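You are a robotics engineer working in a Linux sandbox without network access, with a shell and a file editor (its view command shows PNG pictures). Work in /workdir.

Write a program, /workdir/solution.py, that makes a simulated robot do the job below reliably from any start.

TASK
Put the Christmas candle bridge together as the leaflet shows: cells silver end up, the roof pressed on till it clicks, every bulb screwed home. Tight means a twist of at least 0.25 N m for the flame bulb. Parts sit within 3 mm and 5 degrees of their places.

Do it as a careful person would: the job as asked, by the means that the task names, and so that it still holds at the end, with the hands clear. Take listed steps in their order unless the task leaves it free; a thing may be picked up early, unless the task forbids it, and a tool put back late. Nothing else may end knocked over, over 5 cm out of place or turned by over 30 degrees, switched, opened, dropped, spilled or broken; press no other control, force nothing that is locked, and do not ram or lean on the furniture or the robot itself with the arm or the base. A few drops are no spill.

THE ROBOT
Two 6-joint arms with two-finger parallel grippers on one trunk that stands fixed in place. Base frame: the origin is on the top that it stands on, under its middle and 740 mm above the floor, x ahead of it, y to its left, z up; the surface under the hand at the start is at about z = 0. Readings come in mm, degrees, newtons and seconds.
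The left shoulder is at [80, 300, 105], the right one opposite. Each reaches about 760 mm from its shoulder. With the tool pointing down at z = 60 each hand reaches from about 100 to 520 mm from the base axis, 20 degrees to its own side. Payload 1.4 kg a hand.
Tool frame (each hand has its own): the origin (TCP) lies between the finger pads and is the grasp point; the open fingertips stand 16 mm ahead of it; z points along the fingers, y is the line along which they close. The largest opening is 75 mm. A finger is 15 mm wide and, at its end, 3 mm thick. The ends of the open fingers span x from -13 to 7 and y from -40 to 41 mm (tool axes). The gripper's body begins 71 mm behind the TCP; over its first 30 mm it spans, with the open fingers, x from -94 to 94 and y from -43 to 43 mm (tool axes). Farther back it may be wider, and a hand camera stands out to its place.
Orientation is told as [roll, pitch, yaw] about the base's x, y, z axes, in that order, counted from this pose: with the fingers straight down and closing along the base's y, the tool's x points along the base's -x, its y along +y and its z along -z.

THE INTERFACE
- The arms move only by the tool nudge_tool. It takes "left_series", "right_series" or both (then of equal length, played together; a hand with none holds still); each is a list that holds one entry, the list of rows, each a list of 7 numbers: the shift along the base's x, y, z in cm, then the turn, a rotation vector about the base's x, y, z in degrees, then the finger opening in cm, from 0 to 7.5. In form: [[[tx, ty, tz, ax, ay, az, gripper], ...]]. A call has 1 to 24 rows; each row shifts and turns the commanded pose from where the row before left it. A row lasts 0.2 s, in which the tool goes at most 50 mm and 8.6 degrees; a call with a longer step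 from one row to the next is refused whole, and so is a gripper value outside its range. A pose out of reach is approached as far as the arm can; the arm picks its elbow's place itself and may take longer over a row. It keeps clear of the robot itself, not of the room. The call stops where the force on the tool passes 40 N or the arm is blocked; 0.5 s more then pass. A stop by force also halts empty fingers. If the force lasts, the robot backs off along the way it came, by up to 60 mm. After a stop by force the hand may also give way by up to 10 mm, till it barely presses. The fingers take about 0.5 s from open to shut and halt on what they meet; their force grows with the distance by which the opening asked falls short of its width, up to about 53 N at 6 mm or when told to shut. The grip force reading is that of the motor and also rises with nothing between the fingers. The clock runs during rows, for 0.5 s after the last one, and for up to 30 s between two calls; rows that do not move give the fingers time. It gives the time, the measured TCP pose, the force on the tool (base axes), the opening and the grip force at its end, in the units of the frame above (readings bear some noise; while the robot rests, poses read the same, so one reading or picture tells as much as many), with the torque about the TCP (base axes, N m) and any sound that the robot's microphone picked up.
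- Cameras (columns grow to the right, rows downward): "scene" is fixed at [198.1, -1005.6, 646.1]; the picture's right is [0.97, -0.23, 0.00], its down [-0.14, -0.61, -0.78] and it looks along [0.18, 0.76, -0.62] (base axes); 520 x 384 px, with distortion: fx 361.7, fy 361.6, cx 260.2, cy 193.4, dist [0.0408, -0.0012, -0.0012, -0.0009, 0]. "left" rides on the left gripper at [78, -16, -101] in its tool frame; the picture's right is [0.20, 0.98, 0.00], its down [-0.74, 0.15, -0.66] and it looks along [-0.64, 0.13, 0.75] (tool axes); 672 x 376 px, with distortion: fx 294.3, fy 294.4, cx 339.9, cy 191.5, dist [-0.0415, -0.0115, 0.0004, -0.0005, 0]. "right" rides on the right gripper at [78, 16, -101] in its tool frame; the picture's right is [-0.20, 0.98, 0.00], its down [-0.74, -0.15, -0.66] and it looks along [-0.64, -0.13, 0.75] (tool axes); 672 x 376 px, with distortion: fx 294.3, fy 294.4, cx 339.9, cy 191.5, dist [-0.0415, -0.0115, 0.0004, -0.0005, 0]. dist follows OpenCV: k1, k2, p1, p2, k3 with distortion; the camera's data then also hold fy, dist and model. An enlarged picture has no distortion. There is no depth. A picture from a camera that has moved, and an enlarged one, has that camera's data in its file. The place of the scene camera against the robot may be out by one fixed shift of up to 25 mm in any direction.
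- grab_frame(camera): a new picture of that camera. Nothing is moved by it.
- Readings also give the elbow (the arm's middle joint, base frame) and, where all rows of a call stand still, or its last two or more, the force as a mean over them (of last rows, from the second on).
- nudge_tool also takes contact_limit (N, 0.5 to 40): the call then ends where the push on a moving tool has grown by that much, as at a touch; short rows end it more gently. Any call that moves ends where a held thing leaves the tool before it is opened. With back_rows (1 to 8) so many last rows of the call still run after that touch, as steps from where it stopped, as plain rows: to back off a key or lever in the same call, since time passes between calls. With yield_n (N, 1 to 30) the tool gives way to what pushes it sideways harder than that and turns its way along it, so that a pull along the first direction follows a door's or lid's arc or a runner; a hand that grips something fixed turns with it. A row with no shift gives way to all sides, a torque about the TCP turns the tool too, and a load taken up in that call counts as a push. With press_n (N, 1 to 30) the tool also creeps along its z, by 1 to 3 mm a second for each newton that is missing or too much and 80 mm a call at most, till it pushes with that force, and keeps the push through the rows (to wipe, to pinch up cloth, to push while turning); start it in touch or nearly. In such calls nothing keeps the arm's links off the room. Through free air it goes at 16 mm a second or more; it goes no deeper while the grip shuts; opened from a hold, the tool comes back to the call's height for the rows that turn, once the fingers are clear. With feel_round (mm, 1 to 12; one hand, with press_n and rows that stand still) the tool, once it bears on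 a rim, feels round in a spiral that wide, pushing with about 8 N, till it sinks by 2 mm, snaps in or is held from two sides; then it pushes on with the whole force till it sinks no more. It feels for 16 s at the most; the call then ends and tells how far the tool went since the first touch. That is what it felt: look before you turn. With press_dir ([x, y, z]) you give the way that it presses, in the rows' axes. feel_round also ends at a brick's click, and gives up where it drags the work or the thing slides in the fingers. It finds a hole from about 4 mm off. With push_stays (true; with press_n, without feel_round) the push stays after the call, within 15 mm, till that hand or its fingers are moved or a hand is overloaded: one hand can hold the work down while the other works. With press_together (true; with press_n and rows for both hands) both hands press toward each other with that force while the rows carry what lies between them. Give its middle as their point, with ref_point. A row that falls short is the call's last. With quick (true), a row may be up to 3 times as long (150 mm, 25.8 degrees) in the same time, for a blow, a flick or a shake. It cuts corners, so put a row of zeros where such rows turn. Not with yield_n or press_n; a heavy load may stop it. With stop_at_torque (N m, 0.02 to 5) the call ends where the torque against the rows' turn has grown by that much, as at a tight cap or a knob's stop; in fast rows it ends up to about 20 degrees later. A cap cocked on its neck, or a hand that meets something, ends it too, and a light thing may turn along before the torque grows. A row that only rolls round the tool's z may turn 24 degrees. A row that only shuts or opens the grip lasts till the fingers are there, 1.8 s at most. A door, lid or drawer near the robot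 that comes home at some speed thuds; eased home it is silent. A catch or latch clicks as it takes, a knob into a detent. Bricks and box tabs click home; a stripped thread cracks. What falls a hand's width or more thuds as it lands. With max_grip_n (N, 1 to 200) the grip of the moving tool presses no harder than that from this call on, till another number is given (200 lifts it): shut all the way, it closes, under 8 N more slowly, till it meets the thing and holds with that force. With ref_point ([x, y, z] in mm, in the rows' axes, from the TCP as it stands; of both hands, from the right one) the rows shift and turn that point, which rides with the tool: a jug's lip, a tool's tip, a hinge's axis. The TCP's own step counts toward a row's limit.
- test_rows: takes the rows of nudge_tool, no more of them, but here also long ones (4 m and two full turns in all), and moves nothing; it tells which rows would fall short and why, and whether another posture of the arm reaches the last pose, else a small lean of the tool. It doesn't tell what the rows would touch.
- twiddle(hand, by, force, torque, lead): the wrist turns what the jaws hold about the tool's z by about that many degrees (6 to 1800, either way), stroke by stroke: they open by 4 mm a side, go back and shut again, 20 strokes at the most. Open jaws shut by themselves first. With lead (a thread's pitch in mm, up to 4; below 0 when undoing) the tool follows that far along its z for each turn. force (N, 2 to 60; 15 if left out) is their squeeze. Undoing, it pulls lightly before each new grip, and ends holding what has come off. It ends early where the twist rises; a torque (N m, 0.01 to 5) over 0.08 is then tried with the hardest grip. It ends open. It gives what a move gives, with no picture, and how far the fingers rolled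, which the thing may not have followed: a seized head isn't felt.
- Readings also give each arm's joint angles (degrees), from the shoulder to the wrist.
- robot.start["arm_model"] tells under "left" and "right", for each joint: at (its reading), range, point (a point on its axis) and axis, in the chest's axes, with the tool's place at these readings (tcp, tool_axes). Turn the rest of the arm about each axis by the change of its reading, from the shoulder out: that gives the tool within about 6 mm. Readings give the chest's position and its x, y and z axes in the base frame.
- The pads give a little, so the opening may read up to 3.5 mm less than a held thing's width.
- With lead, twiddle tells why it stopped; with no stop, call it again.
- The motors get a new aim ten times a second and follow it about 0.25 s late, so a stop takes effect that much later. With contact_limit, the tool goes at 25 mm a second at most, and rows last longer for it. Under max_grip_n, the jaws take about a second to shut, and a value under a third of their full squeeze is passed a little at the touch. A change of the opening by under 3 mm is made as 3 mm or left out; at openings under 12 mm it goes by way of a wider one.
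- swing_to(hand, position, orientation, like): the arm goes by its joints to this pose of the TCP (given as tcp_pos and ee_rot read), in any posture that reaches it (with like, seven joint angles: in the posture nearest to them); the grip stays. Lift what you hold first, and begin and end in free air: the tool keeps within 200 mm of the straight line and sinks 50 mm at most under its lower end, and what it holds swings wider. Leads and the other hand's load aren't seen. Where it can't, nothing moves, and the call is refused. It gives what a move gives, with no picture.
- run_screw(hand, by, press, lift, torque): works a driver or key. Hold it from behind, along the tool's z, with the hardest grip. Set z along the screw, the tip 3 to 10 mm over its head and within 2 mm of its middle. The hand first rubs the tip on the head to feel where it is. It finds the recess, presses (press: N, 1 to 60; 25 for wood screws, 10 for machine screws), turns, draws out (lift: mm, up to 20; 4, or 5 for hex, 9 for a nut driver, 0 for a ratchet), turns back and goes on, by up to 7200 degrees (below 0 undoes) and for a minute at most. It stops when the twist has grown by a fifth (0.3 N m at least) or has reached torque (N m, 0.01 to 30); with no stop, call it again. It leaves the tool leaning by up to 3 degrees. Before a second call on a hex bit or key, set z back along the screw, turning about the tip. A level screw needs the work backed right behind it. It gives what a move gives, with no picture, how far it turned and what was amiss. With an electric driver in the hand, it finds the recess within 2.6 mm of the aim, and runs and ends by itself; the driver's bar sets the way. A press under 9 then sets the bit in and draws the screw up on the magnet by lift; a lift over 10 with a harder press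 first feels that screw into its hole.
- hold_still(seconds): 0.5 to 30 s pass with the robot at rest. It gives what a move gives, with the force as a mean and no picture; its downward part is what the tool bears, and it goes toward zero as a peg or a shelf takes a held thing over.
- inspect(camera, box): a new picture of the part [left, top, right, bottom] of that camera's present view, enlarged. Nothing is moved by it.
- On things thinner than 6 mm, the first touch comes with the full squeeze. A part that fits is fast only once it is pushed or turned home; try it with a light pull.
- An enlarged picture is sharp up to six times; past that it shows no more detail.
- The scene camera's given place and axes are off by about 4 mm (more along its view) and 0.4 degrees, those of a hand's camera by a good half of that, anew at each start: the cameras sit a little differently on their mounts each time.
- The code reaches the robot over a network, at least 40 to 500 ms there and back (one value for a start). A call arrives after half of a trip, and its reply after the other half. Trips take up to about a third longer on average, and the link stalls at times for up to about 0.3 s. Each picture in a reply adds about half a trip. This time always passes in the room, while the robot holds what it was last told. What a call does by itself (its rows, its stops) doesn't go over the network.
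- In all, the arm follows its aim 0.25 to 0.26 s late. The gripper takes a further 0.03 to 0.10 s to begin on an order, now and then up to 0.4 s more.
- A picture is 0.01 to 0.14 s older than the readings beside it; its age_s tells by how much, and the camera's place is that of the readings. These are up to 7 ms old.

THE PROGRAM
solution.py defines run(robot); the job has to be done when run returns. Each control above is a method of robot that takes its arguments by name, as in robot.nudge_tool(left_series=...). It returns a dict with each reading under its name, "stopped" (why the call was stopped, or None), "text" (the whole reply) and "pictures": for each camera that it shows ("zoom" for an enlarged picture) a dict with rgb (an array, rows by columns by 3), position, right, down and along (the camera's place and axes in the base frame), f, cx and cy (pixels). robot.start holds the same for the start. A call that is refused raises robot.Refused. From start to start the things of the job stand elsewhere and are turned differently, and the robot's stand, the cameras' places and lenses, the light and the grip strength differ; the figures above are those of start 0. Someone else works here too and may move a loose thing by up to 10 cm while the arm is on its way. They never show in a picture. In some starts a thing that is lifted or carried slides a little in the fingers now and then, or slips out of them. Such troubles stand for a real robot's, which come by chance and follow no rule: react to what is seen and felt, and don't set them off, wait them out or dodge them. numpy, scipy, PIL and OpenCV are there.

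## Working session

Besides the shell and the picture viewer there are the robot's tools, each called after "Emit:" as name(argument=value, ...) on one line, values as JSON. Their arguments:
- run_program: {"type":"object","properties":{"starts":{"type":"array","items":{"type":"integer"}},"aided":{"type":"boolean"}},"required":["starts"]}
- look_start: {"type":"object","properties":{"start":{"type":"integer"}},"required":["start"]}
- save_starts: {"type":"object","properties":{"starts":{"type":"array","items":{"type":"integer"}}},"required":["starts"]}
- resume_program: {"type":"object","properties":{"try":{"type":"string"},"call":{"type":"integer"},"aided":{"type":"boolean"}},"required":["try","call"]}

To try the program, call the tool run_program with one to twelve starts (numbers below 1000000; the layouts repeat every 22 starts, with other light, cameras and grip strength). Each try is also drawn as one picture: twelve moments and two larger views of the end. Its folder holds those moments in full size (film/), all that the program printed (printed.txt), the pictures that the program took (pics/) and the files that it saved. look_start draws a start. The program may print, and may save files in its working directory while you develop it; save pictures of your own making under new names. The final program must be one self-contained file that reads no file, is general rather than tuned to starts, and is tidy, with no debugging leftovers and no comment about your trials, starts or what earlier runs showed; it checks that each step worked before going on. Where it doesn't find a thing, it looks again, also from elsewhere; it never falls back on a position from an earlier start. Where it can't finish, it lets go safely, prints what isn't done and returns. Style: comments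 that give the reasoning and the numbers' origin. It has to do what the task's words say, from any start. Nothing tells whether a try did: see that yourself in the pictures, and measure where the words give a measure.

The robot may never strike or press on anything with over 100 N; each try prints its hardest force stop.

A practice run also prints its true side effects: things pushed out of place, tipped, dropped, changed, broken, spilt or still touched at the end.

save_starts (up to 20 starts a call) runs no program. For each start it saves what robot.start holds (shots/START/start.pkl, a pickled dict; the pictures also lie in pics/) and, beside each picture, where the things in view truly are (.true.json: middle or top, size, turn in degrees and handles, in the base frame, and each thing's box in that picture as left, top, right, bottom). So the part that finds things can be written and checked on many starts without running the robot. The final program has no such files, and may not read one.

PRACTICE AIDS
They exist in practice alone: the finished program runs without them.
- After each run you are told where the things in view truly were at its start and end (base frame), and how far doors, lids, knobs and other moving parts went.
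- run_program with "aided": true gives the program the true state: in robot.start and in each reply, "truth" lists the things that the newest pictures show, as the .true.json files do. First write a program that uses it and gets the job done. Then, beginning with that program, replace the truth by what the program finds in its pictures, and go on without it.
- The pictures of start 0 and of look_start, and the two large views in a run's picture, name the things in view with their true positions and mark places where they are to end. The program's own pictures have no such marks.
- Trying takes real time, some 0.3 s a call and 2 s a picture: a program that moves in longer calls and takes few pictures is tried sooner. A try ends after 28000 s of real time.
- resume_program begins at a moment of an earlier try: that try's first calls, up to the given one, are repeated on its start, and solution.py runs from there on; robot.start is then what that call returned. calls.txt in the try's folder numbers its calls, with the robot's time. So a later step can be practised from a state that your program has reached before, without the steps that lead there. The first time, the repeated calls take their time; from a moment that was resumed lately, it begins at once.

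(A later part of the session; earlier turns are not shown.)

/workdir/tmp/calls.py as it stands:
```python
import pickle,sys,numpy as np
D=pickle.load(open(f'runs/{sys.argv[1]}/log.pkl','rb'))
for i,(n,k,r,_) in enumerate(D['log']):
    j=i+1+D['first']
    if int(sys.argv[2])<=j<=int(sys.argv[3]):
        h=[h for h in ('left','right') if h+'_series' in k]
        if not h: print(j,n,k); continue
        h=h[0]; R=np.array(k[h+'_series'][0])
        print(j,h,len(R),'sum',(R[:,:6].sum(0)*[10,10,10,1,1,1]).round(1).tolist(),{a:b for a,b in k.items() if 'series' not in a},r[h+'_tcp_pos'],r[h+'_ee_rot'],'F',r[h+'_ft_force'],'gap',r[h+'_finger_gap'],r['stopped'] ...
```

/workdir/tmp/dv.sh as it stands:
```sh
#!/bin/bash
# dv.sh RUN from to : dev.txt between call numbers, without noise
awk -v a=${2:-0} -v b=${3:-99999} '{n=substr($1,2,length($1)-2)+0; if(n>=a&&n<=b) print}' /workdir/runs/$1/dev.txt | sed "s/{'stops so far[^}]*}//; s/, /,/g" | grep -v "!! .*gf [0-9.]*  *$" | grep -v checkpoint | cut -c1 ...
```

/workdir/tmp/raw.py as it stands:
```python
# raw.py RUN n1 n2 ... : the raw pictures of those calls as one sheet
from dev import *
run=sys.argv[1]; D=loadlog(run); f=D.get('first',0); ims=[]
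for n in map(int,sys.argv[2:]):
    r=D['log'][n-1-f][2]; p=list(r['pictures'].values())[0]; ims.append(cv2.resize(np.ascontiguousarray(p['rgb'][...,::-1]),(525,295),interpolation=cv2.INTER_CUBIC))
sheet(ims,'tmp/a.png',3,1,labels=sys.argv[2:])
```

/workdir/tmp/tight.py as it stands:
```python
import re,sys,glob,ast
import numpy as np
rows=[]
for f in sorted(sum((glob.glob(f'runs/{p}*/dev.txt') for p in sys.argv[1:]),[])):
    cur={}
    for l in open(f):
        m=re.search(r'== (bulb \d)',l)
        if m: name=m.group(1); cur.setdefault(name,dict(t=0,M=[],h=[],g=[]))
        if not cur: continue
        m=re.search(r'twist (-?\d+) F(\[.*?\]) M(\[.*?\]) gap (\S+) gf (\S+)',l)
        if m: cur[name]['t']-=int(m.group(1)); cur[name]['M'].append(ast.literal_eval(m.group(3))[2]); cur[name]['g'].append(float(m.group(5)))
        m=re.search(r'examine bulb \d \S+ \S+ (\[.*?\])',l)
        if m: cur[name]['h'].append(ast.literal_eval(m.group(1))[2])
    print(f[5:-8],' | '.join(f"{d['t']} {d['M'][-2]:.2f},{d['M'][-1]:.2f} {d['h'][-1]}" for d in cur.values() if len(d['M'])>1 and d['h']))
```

Emit:
run_program(starts=[108,123,102,107], aided=true)

```text
start 108: the program ran to its end; ended at 2354 s after 1386 calls; force stops 0; side effects: none; picture: runs/042_start108/film.png
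truly, at the start (base frame, mm): drip dish middle [135.0, 219.0, 6.0], turned 105.0 degrees; candle sleeve middle [13.0, -134.0, 31.0], turned -47.0 degrees; drip dish middle [208.0, -275.0, 6.0], turned -172.0 degrees; drip dish middle [138.0, -125.0, 6.0], turned -125.0 degrees; candle sleeve middle [15.0, 105.0, 31.0], turned 41.0 degrees; drip dish middle [311.0, 178.0, 6.0], turned -83.0 degrees; candle sleeve middle [107.0, -42.0, 31.0], turned 69.0 degrees; drip dish middle [320.0, -300.0, 6.0], turned 130.0 degrees; candle sleeve middle [105.0, -189.0, 31.0], turned 59.0 degrees; green cell middle [163.0, -347.0, 25.0], turned 126.0 degrees; green cell middle [386.0, -492.0, 25.0], turned 109.0 degrees; flame bulb middle [700.0, -601.0, 10.0], turned -162.0 degrees; flame bulb middle [538.0, -408.0, 10.0], turned 147.0 degrees; flame bulb middle [355.0, -339.0, 10.0], turned -61.0 degrees; flame bulb middle [725.0, -402.0, 10.0], turned 152.0 degrees; flame bulb middle [638.0, -363.0, 10.0], turned 134.0 degrees
truly, at the end (base frame, mm): drip dish middle [435.0, -205.0, 94.0], turned -86.0 degrees; candle sleeve middle [332.0, -102.0, 74.0], turned -113.0 degrees; drip dish middle [333.0, -103.0, 46.0], turned 85.0 degrees; candle sleeve middle [384.0, -153.0, 98.0], turned 18.0 degrees; drip dish middle [536.0, -306.0, 46.0], turned 89.0 degrees; candle sleeve middle [485.0, -255.0, 98.0], turned -169.0 degrees; drip dish middle [485.0, -254.0, 70.0], turned -76.0 degrees; candle sleeve middle [536.0, -305.0, 74.0], turned -53.0 degrees; drip dish middle [383.0, -154.0, 70.0], turned 127.0 degrees; candle sleeve middle [435.0, -204.0, 122.0], turned -67.0 degrees; flame bulb middle [383.0, -153.0, 148.0], turned -115.0 degrees; flame bulb middle [333.0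, -102.0, 124.0], turned 73.0 degrees; flame bulb middle [536.0, -306.0, 124.0], turned 13.0 degrees; flame bulb middle [485.0, -255.0, 148.0], turned 119.0 degrees; flame bulb middle [434.0, -204.0, 172.0], turned 119.0 degrees; cottage roof middle [385.0, -254.0, 67.0], turned -44.0 degrees
VERDICT ['green cell []']
done 18 ['snap'] troubles 11 calls 1386 t 2351.8 cpu 120

start 123: the program ran to its end; ended at 2089 s after 1444 calls; force stops 0; side effects: none; picture: runs/042_start123/film.png
truly, at the start (base frame, mm): drip dish middle [286.0, 222.0, 6.0], turned -165.0 degrees; candle sleeve middle [437.0, 329.0, 31.0], turned -153.0 degrees; drip dish middle [478.0, 341.0, 6.0], turned 158.0 degrees; candle sleeve middle [488.0, -27.0, 31.0], turned -12.0 degrees; drip dish middle [202.0, 72.0, 6.0], turned -54.0 degrees; candle sleeve middle [376.0, 314.0, 10.0], turned 65.0 degrees; drip dish middle [518.0, -142.0, 6.0], turned 126.0 degrees; candle sleeve middle [191.0, 111.0, 10.0], turned -92.0 degrees; drip dish middle [189.0, -4.0, 6.0], turned -1.0 degrees; candle sleeve middle [330.0, 146.0, 10.0], turned -98.0 degrees; green cell middle [225.0, -225.0, 25.0], turned -178.0 degrees; green cell middle [216.0, -479.0, 25.0], turned -22.0 degrees; flame bulb middle [467.0, -684.0, 10.0], turned 53.0 degrees; flame bulb middle [356.0, -580.0, 10.0], turned -93.0 degrees; flame bulb middle [453.0, -552.0, 10.0], turned 170.0 degrees; flame bulb middle [209.0, -547.0, 10.0], turned 136.0 degrees
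truly, at the end (base frame, mm): drip dish middle [415.0, -126.0, 70.0], turned 84.0 degrees; candle sleeve middle [414.0, -55.0, 74.0], turned -173.0 degrees; drip dish middle [415.0, -198.0, 94.0], turned -42.0 degrees; candle sleeve middle [413.0, -343.0, 74.0], turned -81.0 degrees; drip dish middle [414.0, -270.0, 70.0], turned 166.0 degrees; candle sleeve middle [415.0, -199.0, 122.0], turned -67.0 degrees; drip dish middle [414.0, -54.0, 46.0], turned 125.0 degrees; candle sleeve middle [414.0, -270.0, 98.0], turned 82.0 degrees; drip dish middle [413.0, -343.0, 46.0], turned -102.0 degrees; candle sleeve middle [415.0, -127.0, 98.0], turned 98.0 degrees; flame bulb middle [414.0, -127.0, 148.0], turned 133.0 degrees; flame bulb middle [414.0, -199.0, 172.0], turned -92.0 degrees; flame bulb middle [414.0, -55.0, 124.0], turned 86.0 degrees; flame bulb middle [414.0, -271.0, 148.0], turned -31.0 degrees; flame bulb middle [414.0, -343.0, 124.0], turned 47.0 degrees; cottage roof middle [344.0, -199.0, 67.0], turned 90.0 degrees
VERDICT ['green cell []']
done 18 ['snap'] troubles 0 calls 1444 t 2088.0 cpu 96

start 102: the program ran to its end; ended at 1925 s after 1286 calls; force stops 0; side effects: none; picture: runs/042_start102/film.png
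truly, at the start (base frame, mm): drip dish middle [174.0, 113.0, 6.0], turned 147.0 degrees; drip dish middle [220.0, 504.0, 6.0], turned 84.0 degrees; candle sleeve middle [252.0, 345.0, 31.0], turned -51.0 degrees; drip dish middle [156.0, -30.0, 6.0], turned -174.0 degrees; candle sleeve middle [478.0, 209.0, 31.0], turned 107.0 degrees; drip dish middle [223.0, -92.0, 6.0], turned 85.0 degrees; candle sleeve middle [287.0, 59.0, 10.0], turned -149.0 degrees; drip dish middle [261.0, 103.0, 6.0], turned -118.0 degrees; candle sleeve middle [307.0, 419.0, 31.0], turned 173.0 degrees; green cell middle [282.0, 35.0, 25.0], turned -174.0 degrees; green cell middle [241.0, -42.0, 25.0], turned -22.0 degrees; flame bulb middle [468.0, -133.0, 10.0], turned 21.0 degrees; flame bulb middle [485.0, -292.0, 10.0], turned -57.0 degrees; flame bulb middle [461.0, -447.0, 10.0], turned 158.0 degrees; flame bulb middle [359.0, -534.0, 10.0], turned -114.0 degrees; cottage roof middle [274.0, -367.0, 21.0], turned -8.0 degrees
truly, at the end (base frame, mm): drip dish middle [413.0, -71.0, 70.0], turned 154.0 degrees; candle sleeve middle [414.0, 144.0, 74.0], turned 157.0 degrees; drip dish middle [415.0, 143.0, 46.0], turned -157.0 degrees; candle sleeve middle [414.0, -73.0, 98.0], turned -84.0 degrees; drip dish middle [414.0, 71.0, 70.0], turned -153.0 degrees; candle sleeve middle [414.0, 71.0, 98.0], turned 43.0 degrees; drip dish middle [414.0, -144.0, 46.0], turned 134.0 degrees; candle sleeve middle [413.0, 0.0, 122.0], turned 55.0 degrees; drip dish middle [413.0, 0.0, 94.0], turned -77.0 degrees; candle sleeve middle [413.0, -145.0, 74.0], turned 47.0 degrees; flame bulb middle [413.0, -144.0, 124.0], turned 85.0 degrees; flame bulb middle [414.0, 0.0, 172.0],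 turned -81.0 degrees; flame bulb middle [414.0, 72.0, 148.0], turned -105.0 degrees; flame bulb middle [414.0, -72.0, 148.0], turned -22.0 degrees; flame bulb middle [414.0, 144.0, 124.0], turned 41.0 degrees; cottage roof middle [344.0, 0.0, 67.0], turned 90.0 degrees
VERDICT ['green cell []']
done 18 ['snap'] troubles 2 calls 1286 t 1923.7 cpu 87

start 107: the program ran to its end; ended at 2015 s after 1289 calls; force stops 0; side effects: none; picture: runs/042_start107/film.png
truly, at the start (base frame, mm): drip dish middle [546.0, 241.0, 6.0], turned 90.0 degrees; candle sleeve middle [475.0, 176.0, 31.0], turned -51.0 degrees; drip dish middle [263.0, 270.0, 6.0], turned 79.0 degrees; candle sleeve middle [439.0, 520.0, 31.0], turned 89.0 degrees; drip dish middle [309.0, 465.0, 6.0], turned 66.0 degrees; candle sleeve middle [342.0, 312.0, 31.0], turned 72.0 degrees; drip dish middle [273.0, 362.0, 6.0], turned 27.0 degrees; candle sleeve middle [328.0, 263.0, 10.0], turned 90.0 degrees; drip dish middle [529.0, 21.0, 6.0], turned -60.0 degrees; candle sleeve middle [242.0, -54.0, 31.0], turned 108.0 degrees; green cell middle [200.0, -53.0, 25.0], turned -48.0 degrees; green cell middle [518.0, -252.0, 25.0], turned -94.0 degrees; flame bulb middle [464.0, -395.0, 10.0], turned 10.0 degrees; flame bulb middle [483.0, -106.0, 10.0], turned 11.0 degrees; flame bulb middle [413.0, -386.0, 36.0], turned 136.0 degrees; flame bulb middle [395.0, -507.0, 10.0], turned -54.0 degrees
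truly, at the end (base frame, mm): drip dish middle [412.0, -71.0, 70.0], turned 0.0 degrees; candle sleeve middle [413.0, -72.0, 98.0], turned -24.0 degrees; drip dish middle [412.0, 0.0, 94.0], turned 88.0 degrees; candle sleeve middle [413.0, 73.0, 98.0], turned 137.0 degrees; drip dish middle [413.0, 144.0, 46.0], turned -120.0 degrees; candle sleeve middle [412.0, -144.0, 74.0], turned 80.0 degrees; drip dish middle [413.0, 73.0, 70.0], turned 5.0 degrees; candle sleeve middle [413.0, 1.0, 122.0], turned -175.0 degrees; drip dish middle [412.0, -143.0, 46.0], turned -42.0 degrees; candle sleeve middle [413.0, 144.0, 74.0], turned 33.0 degrees; flame bulb middle [413.0, 72.0, 148.0], turned 52.0 degrees; flame bulb middle [412.0, -72.0, 148.0], turned -89.0 degrees; flame bulb middle [412.0, -144.0, 124.0], turned 64.0 degrees; flame bulb middle [413.0, 144.0, 124.0], turned 38.0 degrees; flame bulb middle [413.0, 0.0, 172.0], turned -34.0 degrees; cottage roof middle [343.0, 1.0, 67.0], turned 90.0 degrees
VERDICT ['green cell []']
done 18 ['snap'] troubles 4 calls 1289 t 2013.4 cpu 100
```

```bash
cd /workdir && for d in runs/042_*; do echo "## $d"; grep -E "TROUBLE|NONE|peer failed|watch failed|thud|pop|FAULT" $d/dev.txt | cut -c1-170; done; python3 tmp/tight.py 042
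```

```text
## runs/042_start102
[109]   watch failed 10/10
[732]   peer failed 157/170
[732] TROUBLE the bulb is not where it was ['attempt', 'fetch', 'take']
[894]   peer failed 55/163
[1027]   peer failed 0/153
[1027] TROUBLE the bulb is not where it was ['attempt', 'fetch', 'take']
## runs/042_start107
[641]   peer failed 0/171
[641] TROUBLE the bulb is not where it was ['attempt', 'fetch', 'take']
[703] TROUBLE the bridge is not where it was ['attempt', 'let_go', 'examine', 'view']
[930]   peer failed 76/166
[1056] TROUBLE the right hand does not get to its place ['attempt', 'fetch', 'take', 'settle']
[1067] TROUBLE the right hand does not get to its place ['attempt', 'fetch', 'take', 'settle']
## runs/042_start108
[175]   watch failed 9/9
[635] TROUBLE the right arm was stopped on its way: it ended far from its aim ['attempt', 'thread', 'approach', 'go']
[640] TROUBLE the right hand was stopped: it ended far from its aim ['free', 'put_aside', 'lay', 'straight']
[645] TROUBLE the right hand was stopped: it ended far from its aim ['free', 'put_aside', 'lay', 'straight']
[650] TROUBLE the right hand was stopped: it ended far from its aim ['free', 'put_aside', 'lay', 'straight']
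[666] TROUBLE the way down to the sleeve is not free ['attempt', 'fetch', 'take']
[670] TROUBLE the right arm was stopped on its way: it ended far from its aim ['recover', 'search', 'look_from', 'go']
[697]   watch failed 7/26
[1077] TROUBLE no bulb can be reached ['achieve', 'attempt', 'fetch', 'plan']
[1087] TROUBLE no bulb can be reached ['achieve', 'attempt', 'fetch', 'plan']
[1232] TROUBLE no bulb can be reached ['achieve', 'attempt', 'fetch', 'plan']
[1238] TROUBLE no bulb can be reached ['achieve', 'attempt', 'fetch', 'plan']
[1244] TROUBLE no bulb can be reached ['achieve', 'attempt', 'fetch', 'plan']
[1253]   peer failed 38/72
## runs/042_start123
[160]   peer failed 494/508
042_start102 906 0.05,0.58 -1.2 | 907 0.10,0.55 -0.6 | 957 0.31,0.49 -0.5 | 919 0.11,0.69 -0.4 | 920 0.05,0.48 1.5
042_start107 950 0.19,0.54 -1.0 | 907 0.11,0.58 -1.0 | 957 0.40,0.68 -0.4 | 920 0.09,0.61 0.2 | 920 0.07,0.46 1.8
042_start108 994 0.35,0.56 -0.0 | 937 0.24,0.57 -1.1 | 920 0.14,0.56 -0.1 | 920 0.04,0.65 -0.2 | 920 0.06,0.61 1.4
042_start123 992 0.42,0.64 -0.8 | 957 0.32,0.49 -0.2 | 957 0.41,0.63 -0.7 | 921 0.05,0.61 0.3 | 920 0.03,0.49 -0.3
```

View /workdir/runs/042_start108/film.png

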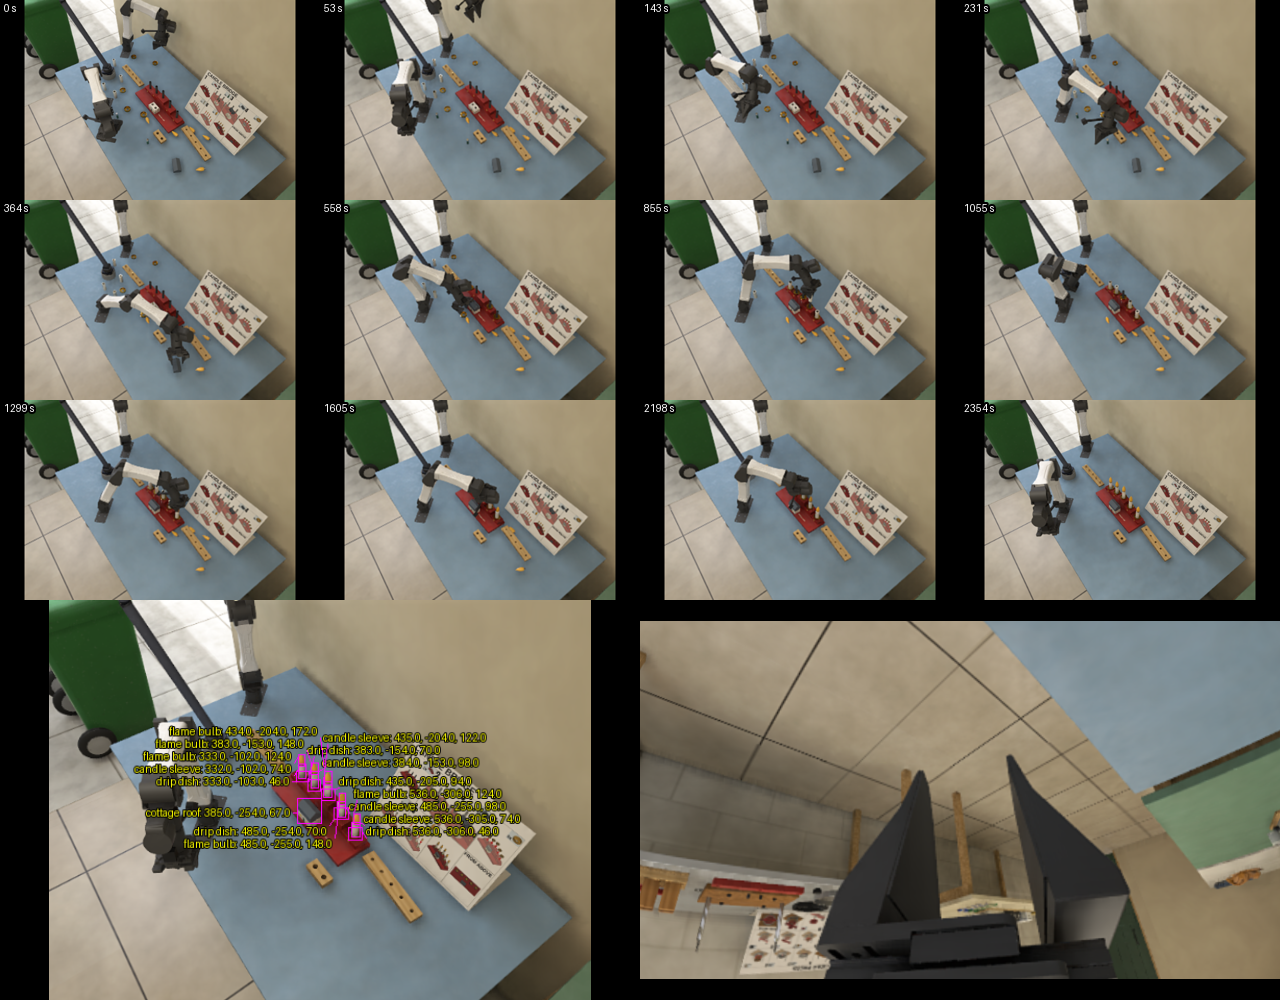

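```bash
cd /workdir && W=190 tmp/dv.sh 042_start108 600 700; ./py tmp/calls.py 042_start108 630 672 | cut -c1-250
```

```text
[600]   sight [0.0,-0.1,-62.7] tilt [-0.2,-1.3] 42/49 90/94 
[603]   examine sleeve 4 100/108 159/230 [0.2,0.1,0.3] [0.2,-0.5] bridge [0.8,5.9,0.8]
[603] == sleeve 3
[603] choose sleeve 3 1 cost 3.4 stations
[603] take sleeve right [104.0,-187.0,-0.0] tilt 0 lean 0 w 21.6
[614]   taken [-3.3,-0.5,-1.5,0.7,-3.8,-0.1] 114/118 F[-0.5,-0.2,-1.9] M[0.06,-0.01,-0.04] gap 19.9 gf 20.5  
[614] lay [184.0,-387.0,52.0]
[620]   press 3 (7,)  F[0.3,-0.3,4.1] M[-0.02,0.04,0.04] gap 19.9 gf 20.2  
[623] choose sleeve 3 1 cost 0.1 
[623] take sleeve right [183.0,-386.0,-1.0] tilt 0 lean 35 w 21.6
[633]   taken [1.4,0.3,-0.4,-0.6,1.1,-0.2] 80/118 F[0.9,1.5,-2.7] M[0.03,-0.06,-0.01] gap 19.4 gf 22.0  
[633] thread sleeve 3 lean 36
[635]   astray [-11.2,-5.7,-3.7,-1.1,3.2,-1.2] F[-6.6,-1.9,-1.0] M[-0.14,0.12,-0.02] gap 19.4 gf 21.6  
[635] TROUBLE the right arm was stopped on its way: it ended far from its aim ['attempt','thread','approach','go']
[636]   astray [11.2,4.1,2.8,1.0,-3.3,0.8] F[-3.2,0.7,-2.5] M[0.0,-0.05,-0.01] gap 19.4 gf 22.1  
[636] lay [390.0,-4.0,53.0]
[640]   astray [6.7,3.1,8.1,0.7,-1.8,-0.3] F[-0.9,-1.2,8.4] M[-0.1,0.17,0.06] gap 19.4 gf 22.2  
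[640] TROUBLE the right hand was stopped: it ended far from its aim ['free','put_aside','lay','straight']
[641]   astray [-4.7,-3.4,-6.9,-1.0,1.3,0.1] F[0.1,-0.1,-2.4] M[0.01,-0.08,-0.04] gap 19.4 gf 22.2  
[641] lay [389.0,41.0,52.0]
[642]   astray [-0.9,1.8,0.1,0.8,2.0,0.9] F[-2.2,-5.3,-1.0] M[0.03,0.02,0.05] gap 19.4 gf 21.9  
[644]   SLID [10.1,-0.4,-12.3,0.3,22.0,-0.5]
[645]   astray [-0.6,-3.9,6.2,-0.3,1.4,0.5] F[-0.9,0.0,8.2] M[-0.02,0.23,0.04] gap 19.4 gf 21.5  
[645] TROUBLE the right hand was stopped: it ended far from its aim ['free','put_aside','lay','straight']
[646]   astray [1.6,3.7,-4.7,0.6,-0.2,0.1] F[-2.7,-5.1,-1.8] M[-0.02,-0.05,0.0] gap 19.4 gf 22.2  
[646] lay [343.0,41.0,49.0]
[647]   astray [-3.0,0.4,-4.0,0.6,1.0,0.6] F[1.7,4.5,-0.4] M[-0.03,0.09,0.03] gap 19.4 gf 22.4  
[649]   SLID [3.8,-0.3,-3.1,0.2,6.5,-0.3]
[650]   astray [2.3,-3.8,6.9,-0.3,-1.9,-0.2] F[-2.1,-3.3,7.5] M[-0.03,0.12,0.0] gap 19.4 gf 22.7  
[650] TROUBLE the right hand was stopped: it ended far from its aim ['free','put_aside','lay','straight']
[651]   astray [-3.0,3.8,-6.3,0.8,1.7,0.6] F[0.1,0.4,-2.6] M[0.0,-0.07,0.0] gap 19.4 gf 21.8  
[651] lay [-11.0,-133.0,20.0]
[652]   astray [0.4,-0.8,-1.5,0.3,2.5,-0.2] F[1.4,0.0,0.8] M[-0.01,-0.07,0.03] gap 19.4 gf 21.4  
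[655]   astray [0.3,0.3,-2.2,0.4,2.5,-0.4] F[0.0,-0.5,0.3] M[0.0,0.04,0.01] gap 19.4 gf 22.5  
[656]   press 3 (7,)  F[4.3,0.2,5.6] M[0.03,-0.05,-0.01] gap 19.4 gf 22.2  
[659] search (array([345.49881875, 37.21375504, 65.59356794]),) {'least': 1,'most': 6}
[660]   astray [-1.9,1.4,2.7,2.7,1.2,0.5] F[-0.5,1.4,-1.7] M[0.06,0.0,0.08] gap 30.2 gf 0.1  
[662]   astray [-0.9,0.5,0.6,2.5,0.5,1.1] F[-3.4,-0.7,-1.3] M[0.03,0.05,0.0] gap 30.2 gf 0.0  
[663] searched cell:0 roof:0 dish:0 sleeve:1 bulb:5 bulb strip:1 peg strip:1 cell block:1
[663] == sleeve 3
[663] choose sleeve 3 1 cost 1.4 
[663] take sleeve right [-65.0,-133.0,13.0] tilt 88 lean 50 w 21.6
[664]   astray [0.6,-0.5,-0.7,0.1,2.5,-0.6] F[2.7,1.3,0.4] M[0.01,-0.07,-0.03] gap 33.2 gf 0.0  
[666] TROUBLE the way down to the sleeve is not free ['attempt','fetch','take']
[667] search (array([ -10.84323037,-132.01944703,  57.1072399 ]),) {'least': 1,'most': 6}
[668]   astray [-0.0,-0.3,0.1,2.5,0.3,-0.3] F[-1.5,0.6,-1.8] M[-0.08,-0.02,0.01] gap 33.2 gf 0.1  
[670]   astray [-1.2,0.9,1.9,3.0,1.0,0.7] F[0.9,-0.2,-1.9] M[0.07,-0.02,0.01] gap 33.2 gf 0.0  
[670] TROUBLE the right arm was stopped on its way: it ended far from its aim ['recover','search','look_from','go']
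[673] searched cell:0 roof:0 dish:0 sleeve:1 bulb:5 bulb strip:1 peg strip:1 cell block:1
[673] == sleeve 3
[673] choose sleeve 3 1 cost 1.4 
[673] take sleeve right [-72.0,-134.0,11.0] tilt 90 lean 55 w 21.6
[683]   taken [-0.7,-0.0,0.2,0.9,-1.6,0.6] 128/128 F[-0.7,-0.1,-1.8] M[0.04,0.07,-0.04] gap 19.6 gf 22.1  
[683] thread sleeve 3 lean 53
[687]   sight [0.2,-2.5,12.3] tilt [0.4,0.7] 81/82 91/109 
[689]   sight [-2.1,-1.8,8.2] tilt [-0.5,0.8] 82/82 97/112 
[691]   sight [-0.4,-1.6,5.5] tilt [-0.4,0.8] 77/77 93/107 
[693]   sight [-0.5,-0.3,2.5] tilt [-0.2,0.7] 79/80 70/81 
[694]   swing [0.8,-0.2,-2.1] tilt [0.4,0.5] F[-3.2,-2.7,-1.4] M[-0.04,-0.04,-0.04] gap 19.6 gf 22.6  
[695]   swing [0.8,-0.1,-4.2] tilt [0.9,0.4] F[-1.6,-2.1,-1.0] M[-0.02,-0.03,0.0] gap 19.6 gf 22.0  
[696]   press 8 (24,) [-1.2,-2.9,-64.5] tilt [0.1,1.4] F[-2.3,3.7,9.4] M[0.09,0.08,-0.03] gap 19.6 gf 22.4  
[697]   watch failed 7/26
[697]   sight [-0.6,-1.4,-63.0] tilt [0.0,1.4] 7/26 36/39 NOT FOUND
[700]   examine sleeve 3 85/112 93/148 [-0.2,0.1,0.9] [-0.1,0.4] bridge [3.1,2.8,0.7]
[700] == bulb 1
[700] choose bulb 1 5 cost 0.7 
[700] take bulb right [344.0,-309.0,11.0] tilt 90 lean 70 w 20.6
630 right 4 sum [0.4, -1.0, 1.7, -0.1, -0.8, -0.4] {'yield_n': 30} [176.8, -386.3, 54.4] [-8.1, -36.2, -92.0] F [-0.3, 0.6, -0.9] gap 33.8 
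631 right 3 sum [0.0, 0.0, 0.0, 0.0, 0.0, 0.0] {'max_grip_n': 25} [177.8, -387.6, 54.6] [-7.8, -36.4, -92.4] F [-1.7, -0.3, 0.0] gap 19.6 
632 right 5 sum [-2.5, 0.4, 36.1, 0.2, 0.3, -0.1] {} [177.0, -387.8, 91.0] [-7.6, -36.4, -92.7] F [0.9, 1.5, -2.7] gap 19.4 
633 inspect {'camera': 'right', 'box': [185, 55, 491, 226]}
634 right 24 sum [251.8, 180.2, 125.6, 35.8, -21.7, 144.6] {} [420.8, -214.3, 214.5] [0.3, -33.4, 49.8] F [-6.2, -2.0, -1.5] gap 19.4 
635 right 4 sum [6.0, 4.0, -2.2, -1.7, -1.6, 5.1] {} [423.0, -211.0, 211.5] [-1.1, -32.4, 56.2] F [-6.6, -1.9, -1.0] gap 19.4 
636 right 5 sum [-1.2, -0.4, 34.5, -0.0, 0.3, -0.0] {} [434.1, -207.0, 249.4] [-3.8, -35.1, 58.5] F [-3.2, 0.7, -2.5] gap 19.4 
637 right 12 sum [-34.8, 196.7, -161.5, -0.6, -3.0, -36.4] {} [396.3, -8.9, 88.9] [-3.2, -36.3, 23.2] F [0.0, 0.3, 1.8] gap 19.4 
638 grab_frame {'camera': 'right'}
639 inspect {'camera': 'right', 'box': [184, 53, 491, 225]}
640 right 4 sum [1.2, -0.6, -28.4, -0.0, 0.0, 0.0] {} [404.4, -6.5, 68.6] [-3.5, -38.6, 22.5] F [-0.9, -1.2, 8.4] gap 19.4 
641 right 4 sum [-0.5, -1.5, 38.9, -0.1, 0.0, 0.2] {} [400.4, -10.9, 96.8] [-4.0, -37.0, 22.9] F [0.1, -0.1, -2.4] gap 19.4 
642 right 11 sum [-3.4, 45.7, -9.5, -0.2, 1.7, -37.8] {} [395.4, 37.1, 90.0] [-2.5, -36.3, -15.0] F [-2.2, -5.3, -1.0] gap 19.4 
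643 grab_frame {'camera': 'right'}
644 inspect {'camera': 'right', 'box': [184, 53, 491, 225]}
645 right 5 sum [1.4, 1.1, -26.8, 0.6, -0.5, -0.0] {} [396.2, 30.8, 67.9] [-3.8, -37.2, -14.6] F [-0.9, 0.0, 8.2] gap 19.4 
646 right 5 sum [-0.5, -2.8, 34.7, -0.7, 0.5, 0.1] {} [398.0, 34.0, 98.4] [-3.0, -37.2, -15.0] F [-2.7, -5.1, -1.8] gap 19.4 
647 right 10 sum [-46.9, 4.4, -8.3, -5.0, -23.1, 2.1] {} [347.5, 37.2, 84.9] [-3.5, -59.4, -11.0] F [1.7, 4.5, -0.4] gap 19.4 
648 grab_frame {'camera': 'right'}
649 inspect {'camera': 'right', 'box': [178, 50, 495, 228]}
650 right 4 sum [0.4, -0.2, -27.8, -0.4, 0.2, 0.0] {} [352.4, 32.9, 69.9] [-4.5, -62.3, -10.8] F [-2.1, -3.3, 7.5] gap 19.4 
651 right 4 sum [-0.0, -1.7, 39.2, -0.3, 0.1, 0.1] {} [350.5, 35.7, 98.8] [-3.5, -60.5, -11.2] F [0.1, 0.4, -2.6] gap 19.4 
652 right 24 sum [-360.1, -166.6, -47.8, -0.2, 75.5, 36.8] {} [-8.8, -132.2, 52.8] [0.9, 26.2, 4.0] F [1.4, 0.0, 0.8] gap 19.4 
653 grab_frame {'camera': 'right'}
654 inspect {'camera': 'right', 'box': [175, 45, 495, 224]}
655 right 4 sum [1.6, 0.4, -28.7, 0.1, -0.8, 0.1] {} [-8.7, -130.6, 24.4] [1.2, 26.2, 4.0] F [0.0, -0.5, 0.3] gap 19.4 
656 right 7 sum [0.0, 0.0, 0.0, 0.0, 0.0, 0.0] {'press_n': 3, 'press_dir': [0.0089744143495932, 0.01525715176043505, -0.999843327330458]} [-9.4, -131.3, 17.4] [0.8, 26.8, 3.6] F [4.3, 0.2, 5.6] gap 19.4 
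657 right 3 sum [0.0, 0.0, 0.0, 0.0, 0.0, 0.0] {'max_grip_n': 200} [-10.0, -132.1, 17.4] [0.6, 26.4, 3.8] F [5.3, -1.0, 4.9] gap 30.0 
658 right 5 sum [-0.4, -2.1, 37.0, 0.0, 2.8, -0.1] {} [-7.9, -132.5, 50.5] [0.8, 28.2, 3.1] F [-1.0, -0.1, -1.8] gap 30.2 
659 grab_frame {'camera': 'right'}
660 right 12 sum [186.0, 85.5, 157.2, 9.2, -13.2, -51.4] {} [176.2, -44.9, 210.1] [16.1, 20.1, -41.2] F [-0.5, 1.4, -1.7] gap 30.2 
661 grab_frame {'camera': 'right'}
662 right 12 sum [301.5, -108.8, -26.5, 2.5, -17.3, -23.5] {} [475.9, -154.5, 183.6] [31.4, 10.8, -60.8] F [-3.4, -0.7, -1.3] gap 30.2 
663 grab_frame {'camera': 'right'}
664 right 18 sum [-494.3, 22.7, -124.4, -11.0, 36.2, 78.4] {} [-13.3, -132.1, 56.2] [2.1, 40.4, 4.0] F [2.7, 1.3, 0.4] gap 33.2 
665 grab_frame {'camera': 'right'}
666 inspect {'camera': 'right', 'box': [221, 76, 466, 213]}
667 right 5 sum [2.7, 0.7, 34.2, 0.1, 1.7, -0.8] {} [-12.3, -132.3, 90.5] [2.2, 42.0, 3.6] F [0.2, 2.2, -0.9] gap 33.2 
668 right 15 sum [181.5, 93.0, 132.3, 15.2, 2.9, -63.7] {} [168.4, -41.1, 221.3] [17.4, 49.0, -49.8] F [-1.5, 0.6, -1.8] gap 33.2 
669 grab_frame {'camera': 'right'}
670 right 9 sum [-8.7, -43.1, -1.9, -20.3, -26.6, 2.2] {} [159.7, -80.5, 223.7] [24.2, 17.6, -43.8] F [0.9, -0.2, -1.9] gap 33.2 
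671 grab_frame {'camera': 'right'}
672 right 11 sum [38.7, -96.5, -35.7, 10.2, 17.2, -30.6] {} [199.0, -179.7, 185.8] [12.6, 34.2, -79.2] F [-0.7, 0.2, 1.0] gap 33.2 
```

```bash
cd /workdir && W=190 tmp/dv.sh 042_start107 690 712; W=190 tmp/dv.sh 042_start107 1045 1090; ./py tmp/calls.py 042_start107 1048 1068 | cut -c1-250
```

```text
[692]   sight [-0.1,-0.4,25.2] tilt [0.6,0.4] 61/64 64/94 
[694]   sight [-0.5,-0.1,7.0] tilt [-0.7,1.5] 76/80 51/57 
[695]   swing [-0.2,-0.9,-0.4] tilt [-0.2,0.7] F[-0.8,3.1,-1.5] M[-0.05,0.02,-0.07] gap 19.9 gf 17.6  
[696]   swing [0.1,-1.0,-2.6] tilt [0.1,0.4] F[-0.9,0.5,0.3] M[0.01,0.05,-0.02] gap 19.9 gf 16.9  
[697]   swing [-0.7,-0.0,-5.7] tilt [0.5,0.1] F[-2.0,1.3,-0.3] M[-0.05,-0.07,0.0] gap 19.9 gf 17.4  
[698]   sight [0.2,-0.2,-4.9] tilt [0.2,-0.1] 71/75 12/13 
[703] TROUBLE the bridge is not where it was ['attempt','let_go','examine','view']
[704]   examine bulb 5 99/103 60/88 [-0.1,0.1,4.0] [0.6,-0.2] bridge [1.3,0.9,0.8]
[704] strokes left lean 25 stroke 130
[707]   examine bulb 5 107/107 50/55 [0.2,-0.5,3.8] [2.2,2.1] bridge [-0.2,0.7,0.7]
[712]   twist -130 F[-5.7,1.5,5.8] M[-0.01,-0.34,0.04] gap 19.9 gf 33.9  
[1048] searched cell:0 roof:0 dish:0 sleeve:0 bulb:1 bulb strip:1 peg strip:1 cell block:1
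[1048] choose bulb 3 1 cost 6.1 stations
[1048] take bulb right [466.0,-326.0,11.0] tilt 90 lean -95 w 20.6
[1054]   astray [-3.2,-0.6,5.6,-0.2,1.0,0.1] F[4.2,2.0,14.5] M[0.18,0.28,-0.09] gap 32.8 gf 0.3  
[1056] TROUBLE the right hand does not get to its place ['attempt','fetch','take','settle']
[1057] search (array([ 448.12136168,-347.26263   ,  29.07087376]),) {'least': 1,'most': 6}
[1060] searched cell:0 roof:0 dish:0 sleeve:0 bulb:1 bulb strip:1 peg strip:1 cell block:1
[1060] == bulb 3
[1060] choose bulb 3 1 cost 9.8 stations
[1060] take bulb right [466.0,-327.0,11.0] tilt 90 lean -95 w 20.6
[1065]   astray [-3.0,0.4,5.5,-0.2,0.7,0.4] F[3.6,3.1,16.6] M[0.21,0.32,-0.07] gap 32.8 gf 0.0  
[1067] TROUBLE the right hand does not get to its place ['attempt','fetch','take','settle']
[1068] search (array([ 448.29003055,-345.28825138,  28.12474883]),) {'least': 1,'most': 6}
[1071] searched cell:0 roof:0 dish:0 sleeve:0 bulb:1 bulb strip:1 peg strip:1 cell block:1
[1071] == bulb 3
[1071] choose bulb 3 1 cost 11.1 stations
[1071] take bulb right [466.0,-327.0,11.0] tilt 90 lean -60 w 20.6
[1081]   taken [0.5,-0.0,-1.2,0.4,-1.1,-0.3] 56/57 F[0.6,-0.2,-1.6] M[0.0,-0.01,-0.06] gap 19.9 gf 17.1  
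[1081] lay [221.0,-317.0,20.0]
[1086]   press 3 (7,)  F[0.3,0.7,0.5] M[0.02,0.02,-0.04] gap 19.9 gf 16.2  
[1089] choose bulb 3 1 cost 2.1 
[1089] take bulb right [237.0,-294.0,11.0] tilt 91 lean 55 w 20.6
1048 grab_frame {'camera': 'left'}
1049 left 24 sum [42.9, 635.6, 22.3, -46.3, -3.5, 146.9] {} [377.9, 492.9, 221.7] [21.7, -8.2, -16.3] F [3.3, 1.4, 2.4] gap 41.7 
1050 left 14 sum [-239.6, 88.4, 10.3, -12.9, -20.8, 85.0] {} [135.7, 583.0, 230.6] [0.1, -20.6, 74.7] F [1.7, 1.8, 1.5] gap 41.7 
1051 right 24 sum [329.2, 236.1, -177.2, 4.1, 28.0, 129.2] {} [462.2, -342.5, 56.1] [-1.4, 4.6, 54.9] F [-0.6, -0.3, 0.1] gap 32.8 
1052 grab_frame {'camera': 'right'}
1053 inspect {'camera': 'right', 'box': [214, 51, 458, 188]}
1054 right 4 sum [-2.8, -4.1, -30.1, 0.1, 0.3, -0.8] {} [456.1, -347.4, 31.7] [-0.3, 5.6, 54.5] F [4.2, 2.0, 14.5] gap 32.8 
1055 inspect {'camera': 'right', 'box': [194, 76, 466, 228]}
1056 right 7 sum [2.5, 0.8, -12.8, -0.0, 1.4, 0.1] {'yield_n': 30} [454.5, -347.3, 28.2] [0.7, 7.2, 54.9] F [3.3, 4.8, 28.4] gap 32.8 
1057 right 4 sum [-7.9, 0.9, 52.6, -0.4, 1.4, 0.1] {} [455.6, -346.5, 61.7] [1.1, 7.4, 55.0] F [1.0, 0.4, -1.5] gap 32.8 
1058 right 24 sum [-112.2, -24.2, 126.3, 65.0, -17.4, -134.8] {} [340.6, -370.6, 186.8] [45.1, 18.5, -81.0] F [0.9, -2.0, 1.0] gap 32.8 
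1059 right 5 sum [-7.5, -2.3, 11.1, 7.4, -1.2, -7.5] {} [334.3, -373.4, 199.6] [47.5, 26.3, -88.4] F [0.2, -2.1, 0.9] gap 32.8 
1060 grab_frame {'camera': 'right'}
1061 right 24 sum [110.9, 20.8, -140.4, -71.0, 14.7, 131.3] {} [447.9, -349.8, 61.4] [-0.2, 0.7, 43.4] F [-4.3, 0.5, -0.7] gap 32.8 
1062 right 5 sum [13.3, 7.4, -6.8, -3.2, 2.1, 10.8] {} [461.1, -343.5, 54.8] [-0.7, 5.1, 54.9] F [-5.0, 0.0, 0.1] gap 32.8 
1063 grab_frame {'camera': 'right'}
1064 inspect {'camera': 'right', 'box': [214, 54, 459, 191]}
1065 right 5 sum [1.2, -2.4, -30.1, 0.0, -0.5, -0.4] {} [456.3, -345.8, 31.8] [-0.5, 5.3, 54.8] F [3.6, 3.1, 16.6] gap 32.8 
1066 inspect {'camera': 'right', 'box': [192, 74, 465, 227]}
1067 right 7 sum [2.4, -0.7, -12.9, -0.0, 1.4, -0.1] {'yield_n': 30} [454.5, -346.4, 27.1] [1.0, 6.9, 55.0] F [2.3, 5.2, 28.6] gap 32.8 
1068 right 4 sum [-8.0, 2.1, 51.3, -0.0, 1.5, 0.2] {} [456.0, -345.7, 59.0] [1.2, 7.0, 55.0] F [0.7, 0.6, -2.2] gap 32.8 
```

```bash
cd /workdir && ./py tmp/raw.py 042_start108 633 638 639 643 644 648 && cp tmp/a.png tmp/a1.png; ./py tmp/raw.py 042_start107 1052 1053 1055 1063 1066 1060 && cp tmp/a.png tmp/a2.png
```

```text
(no output)
```

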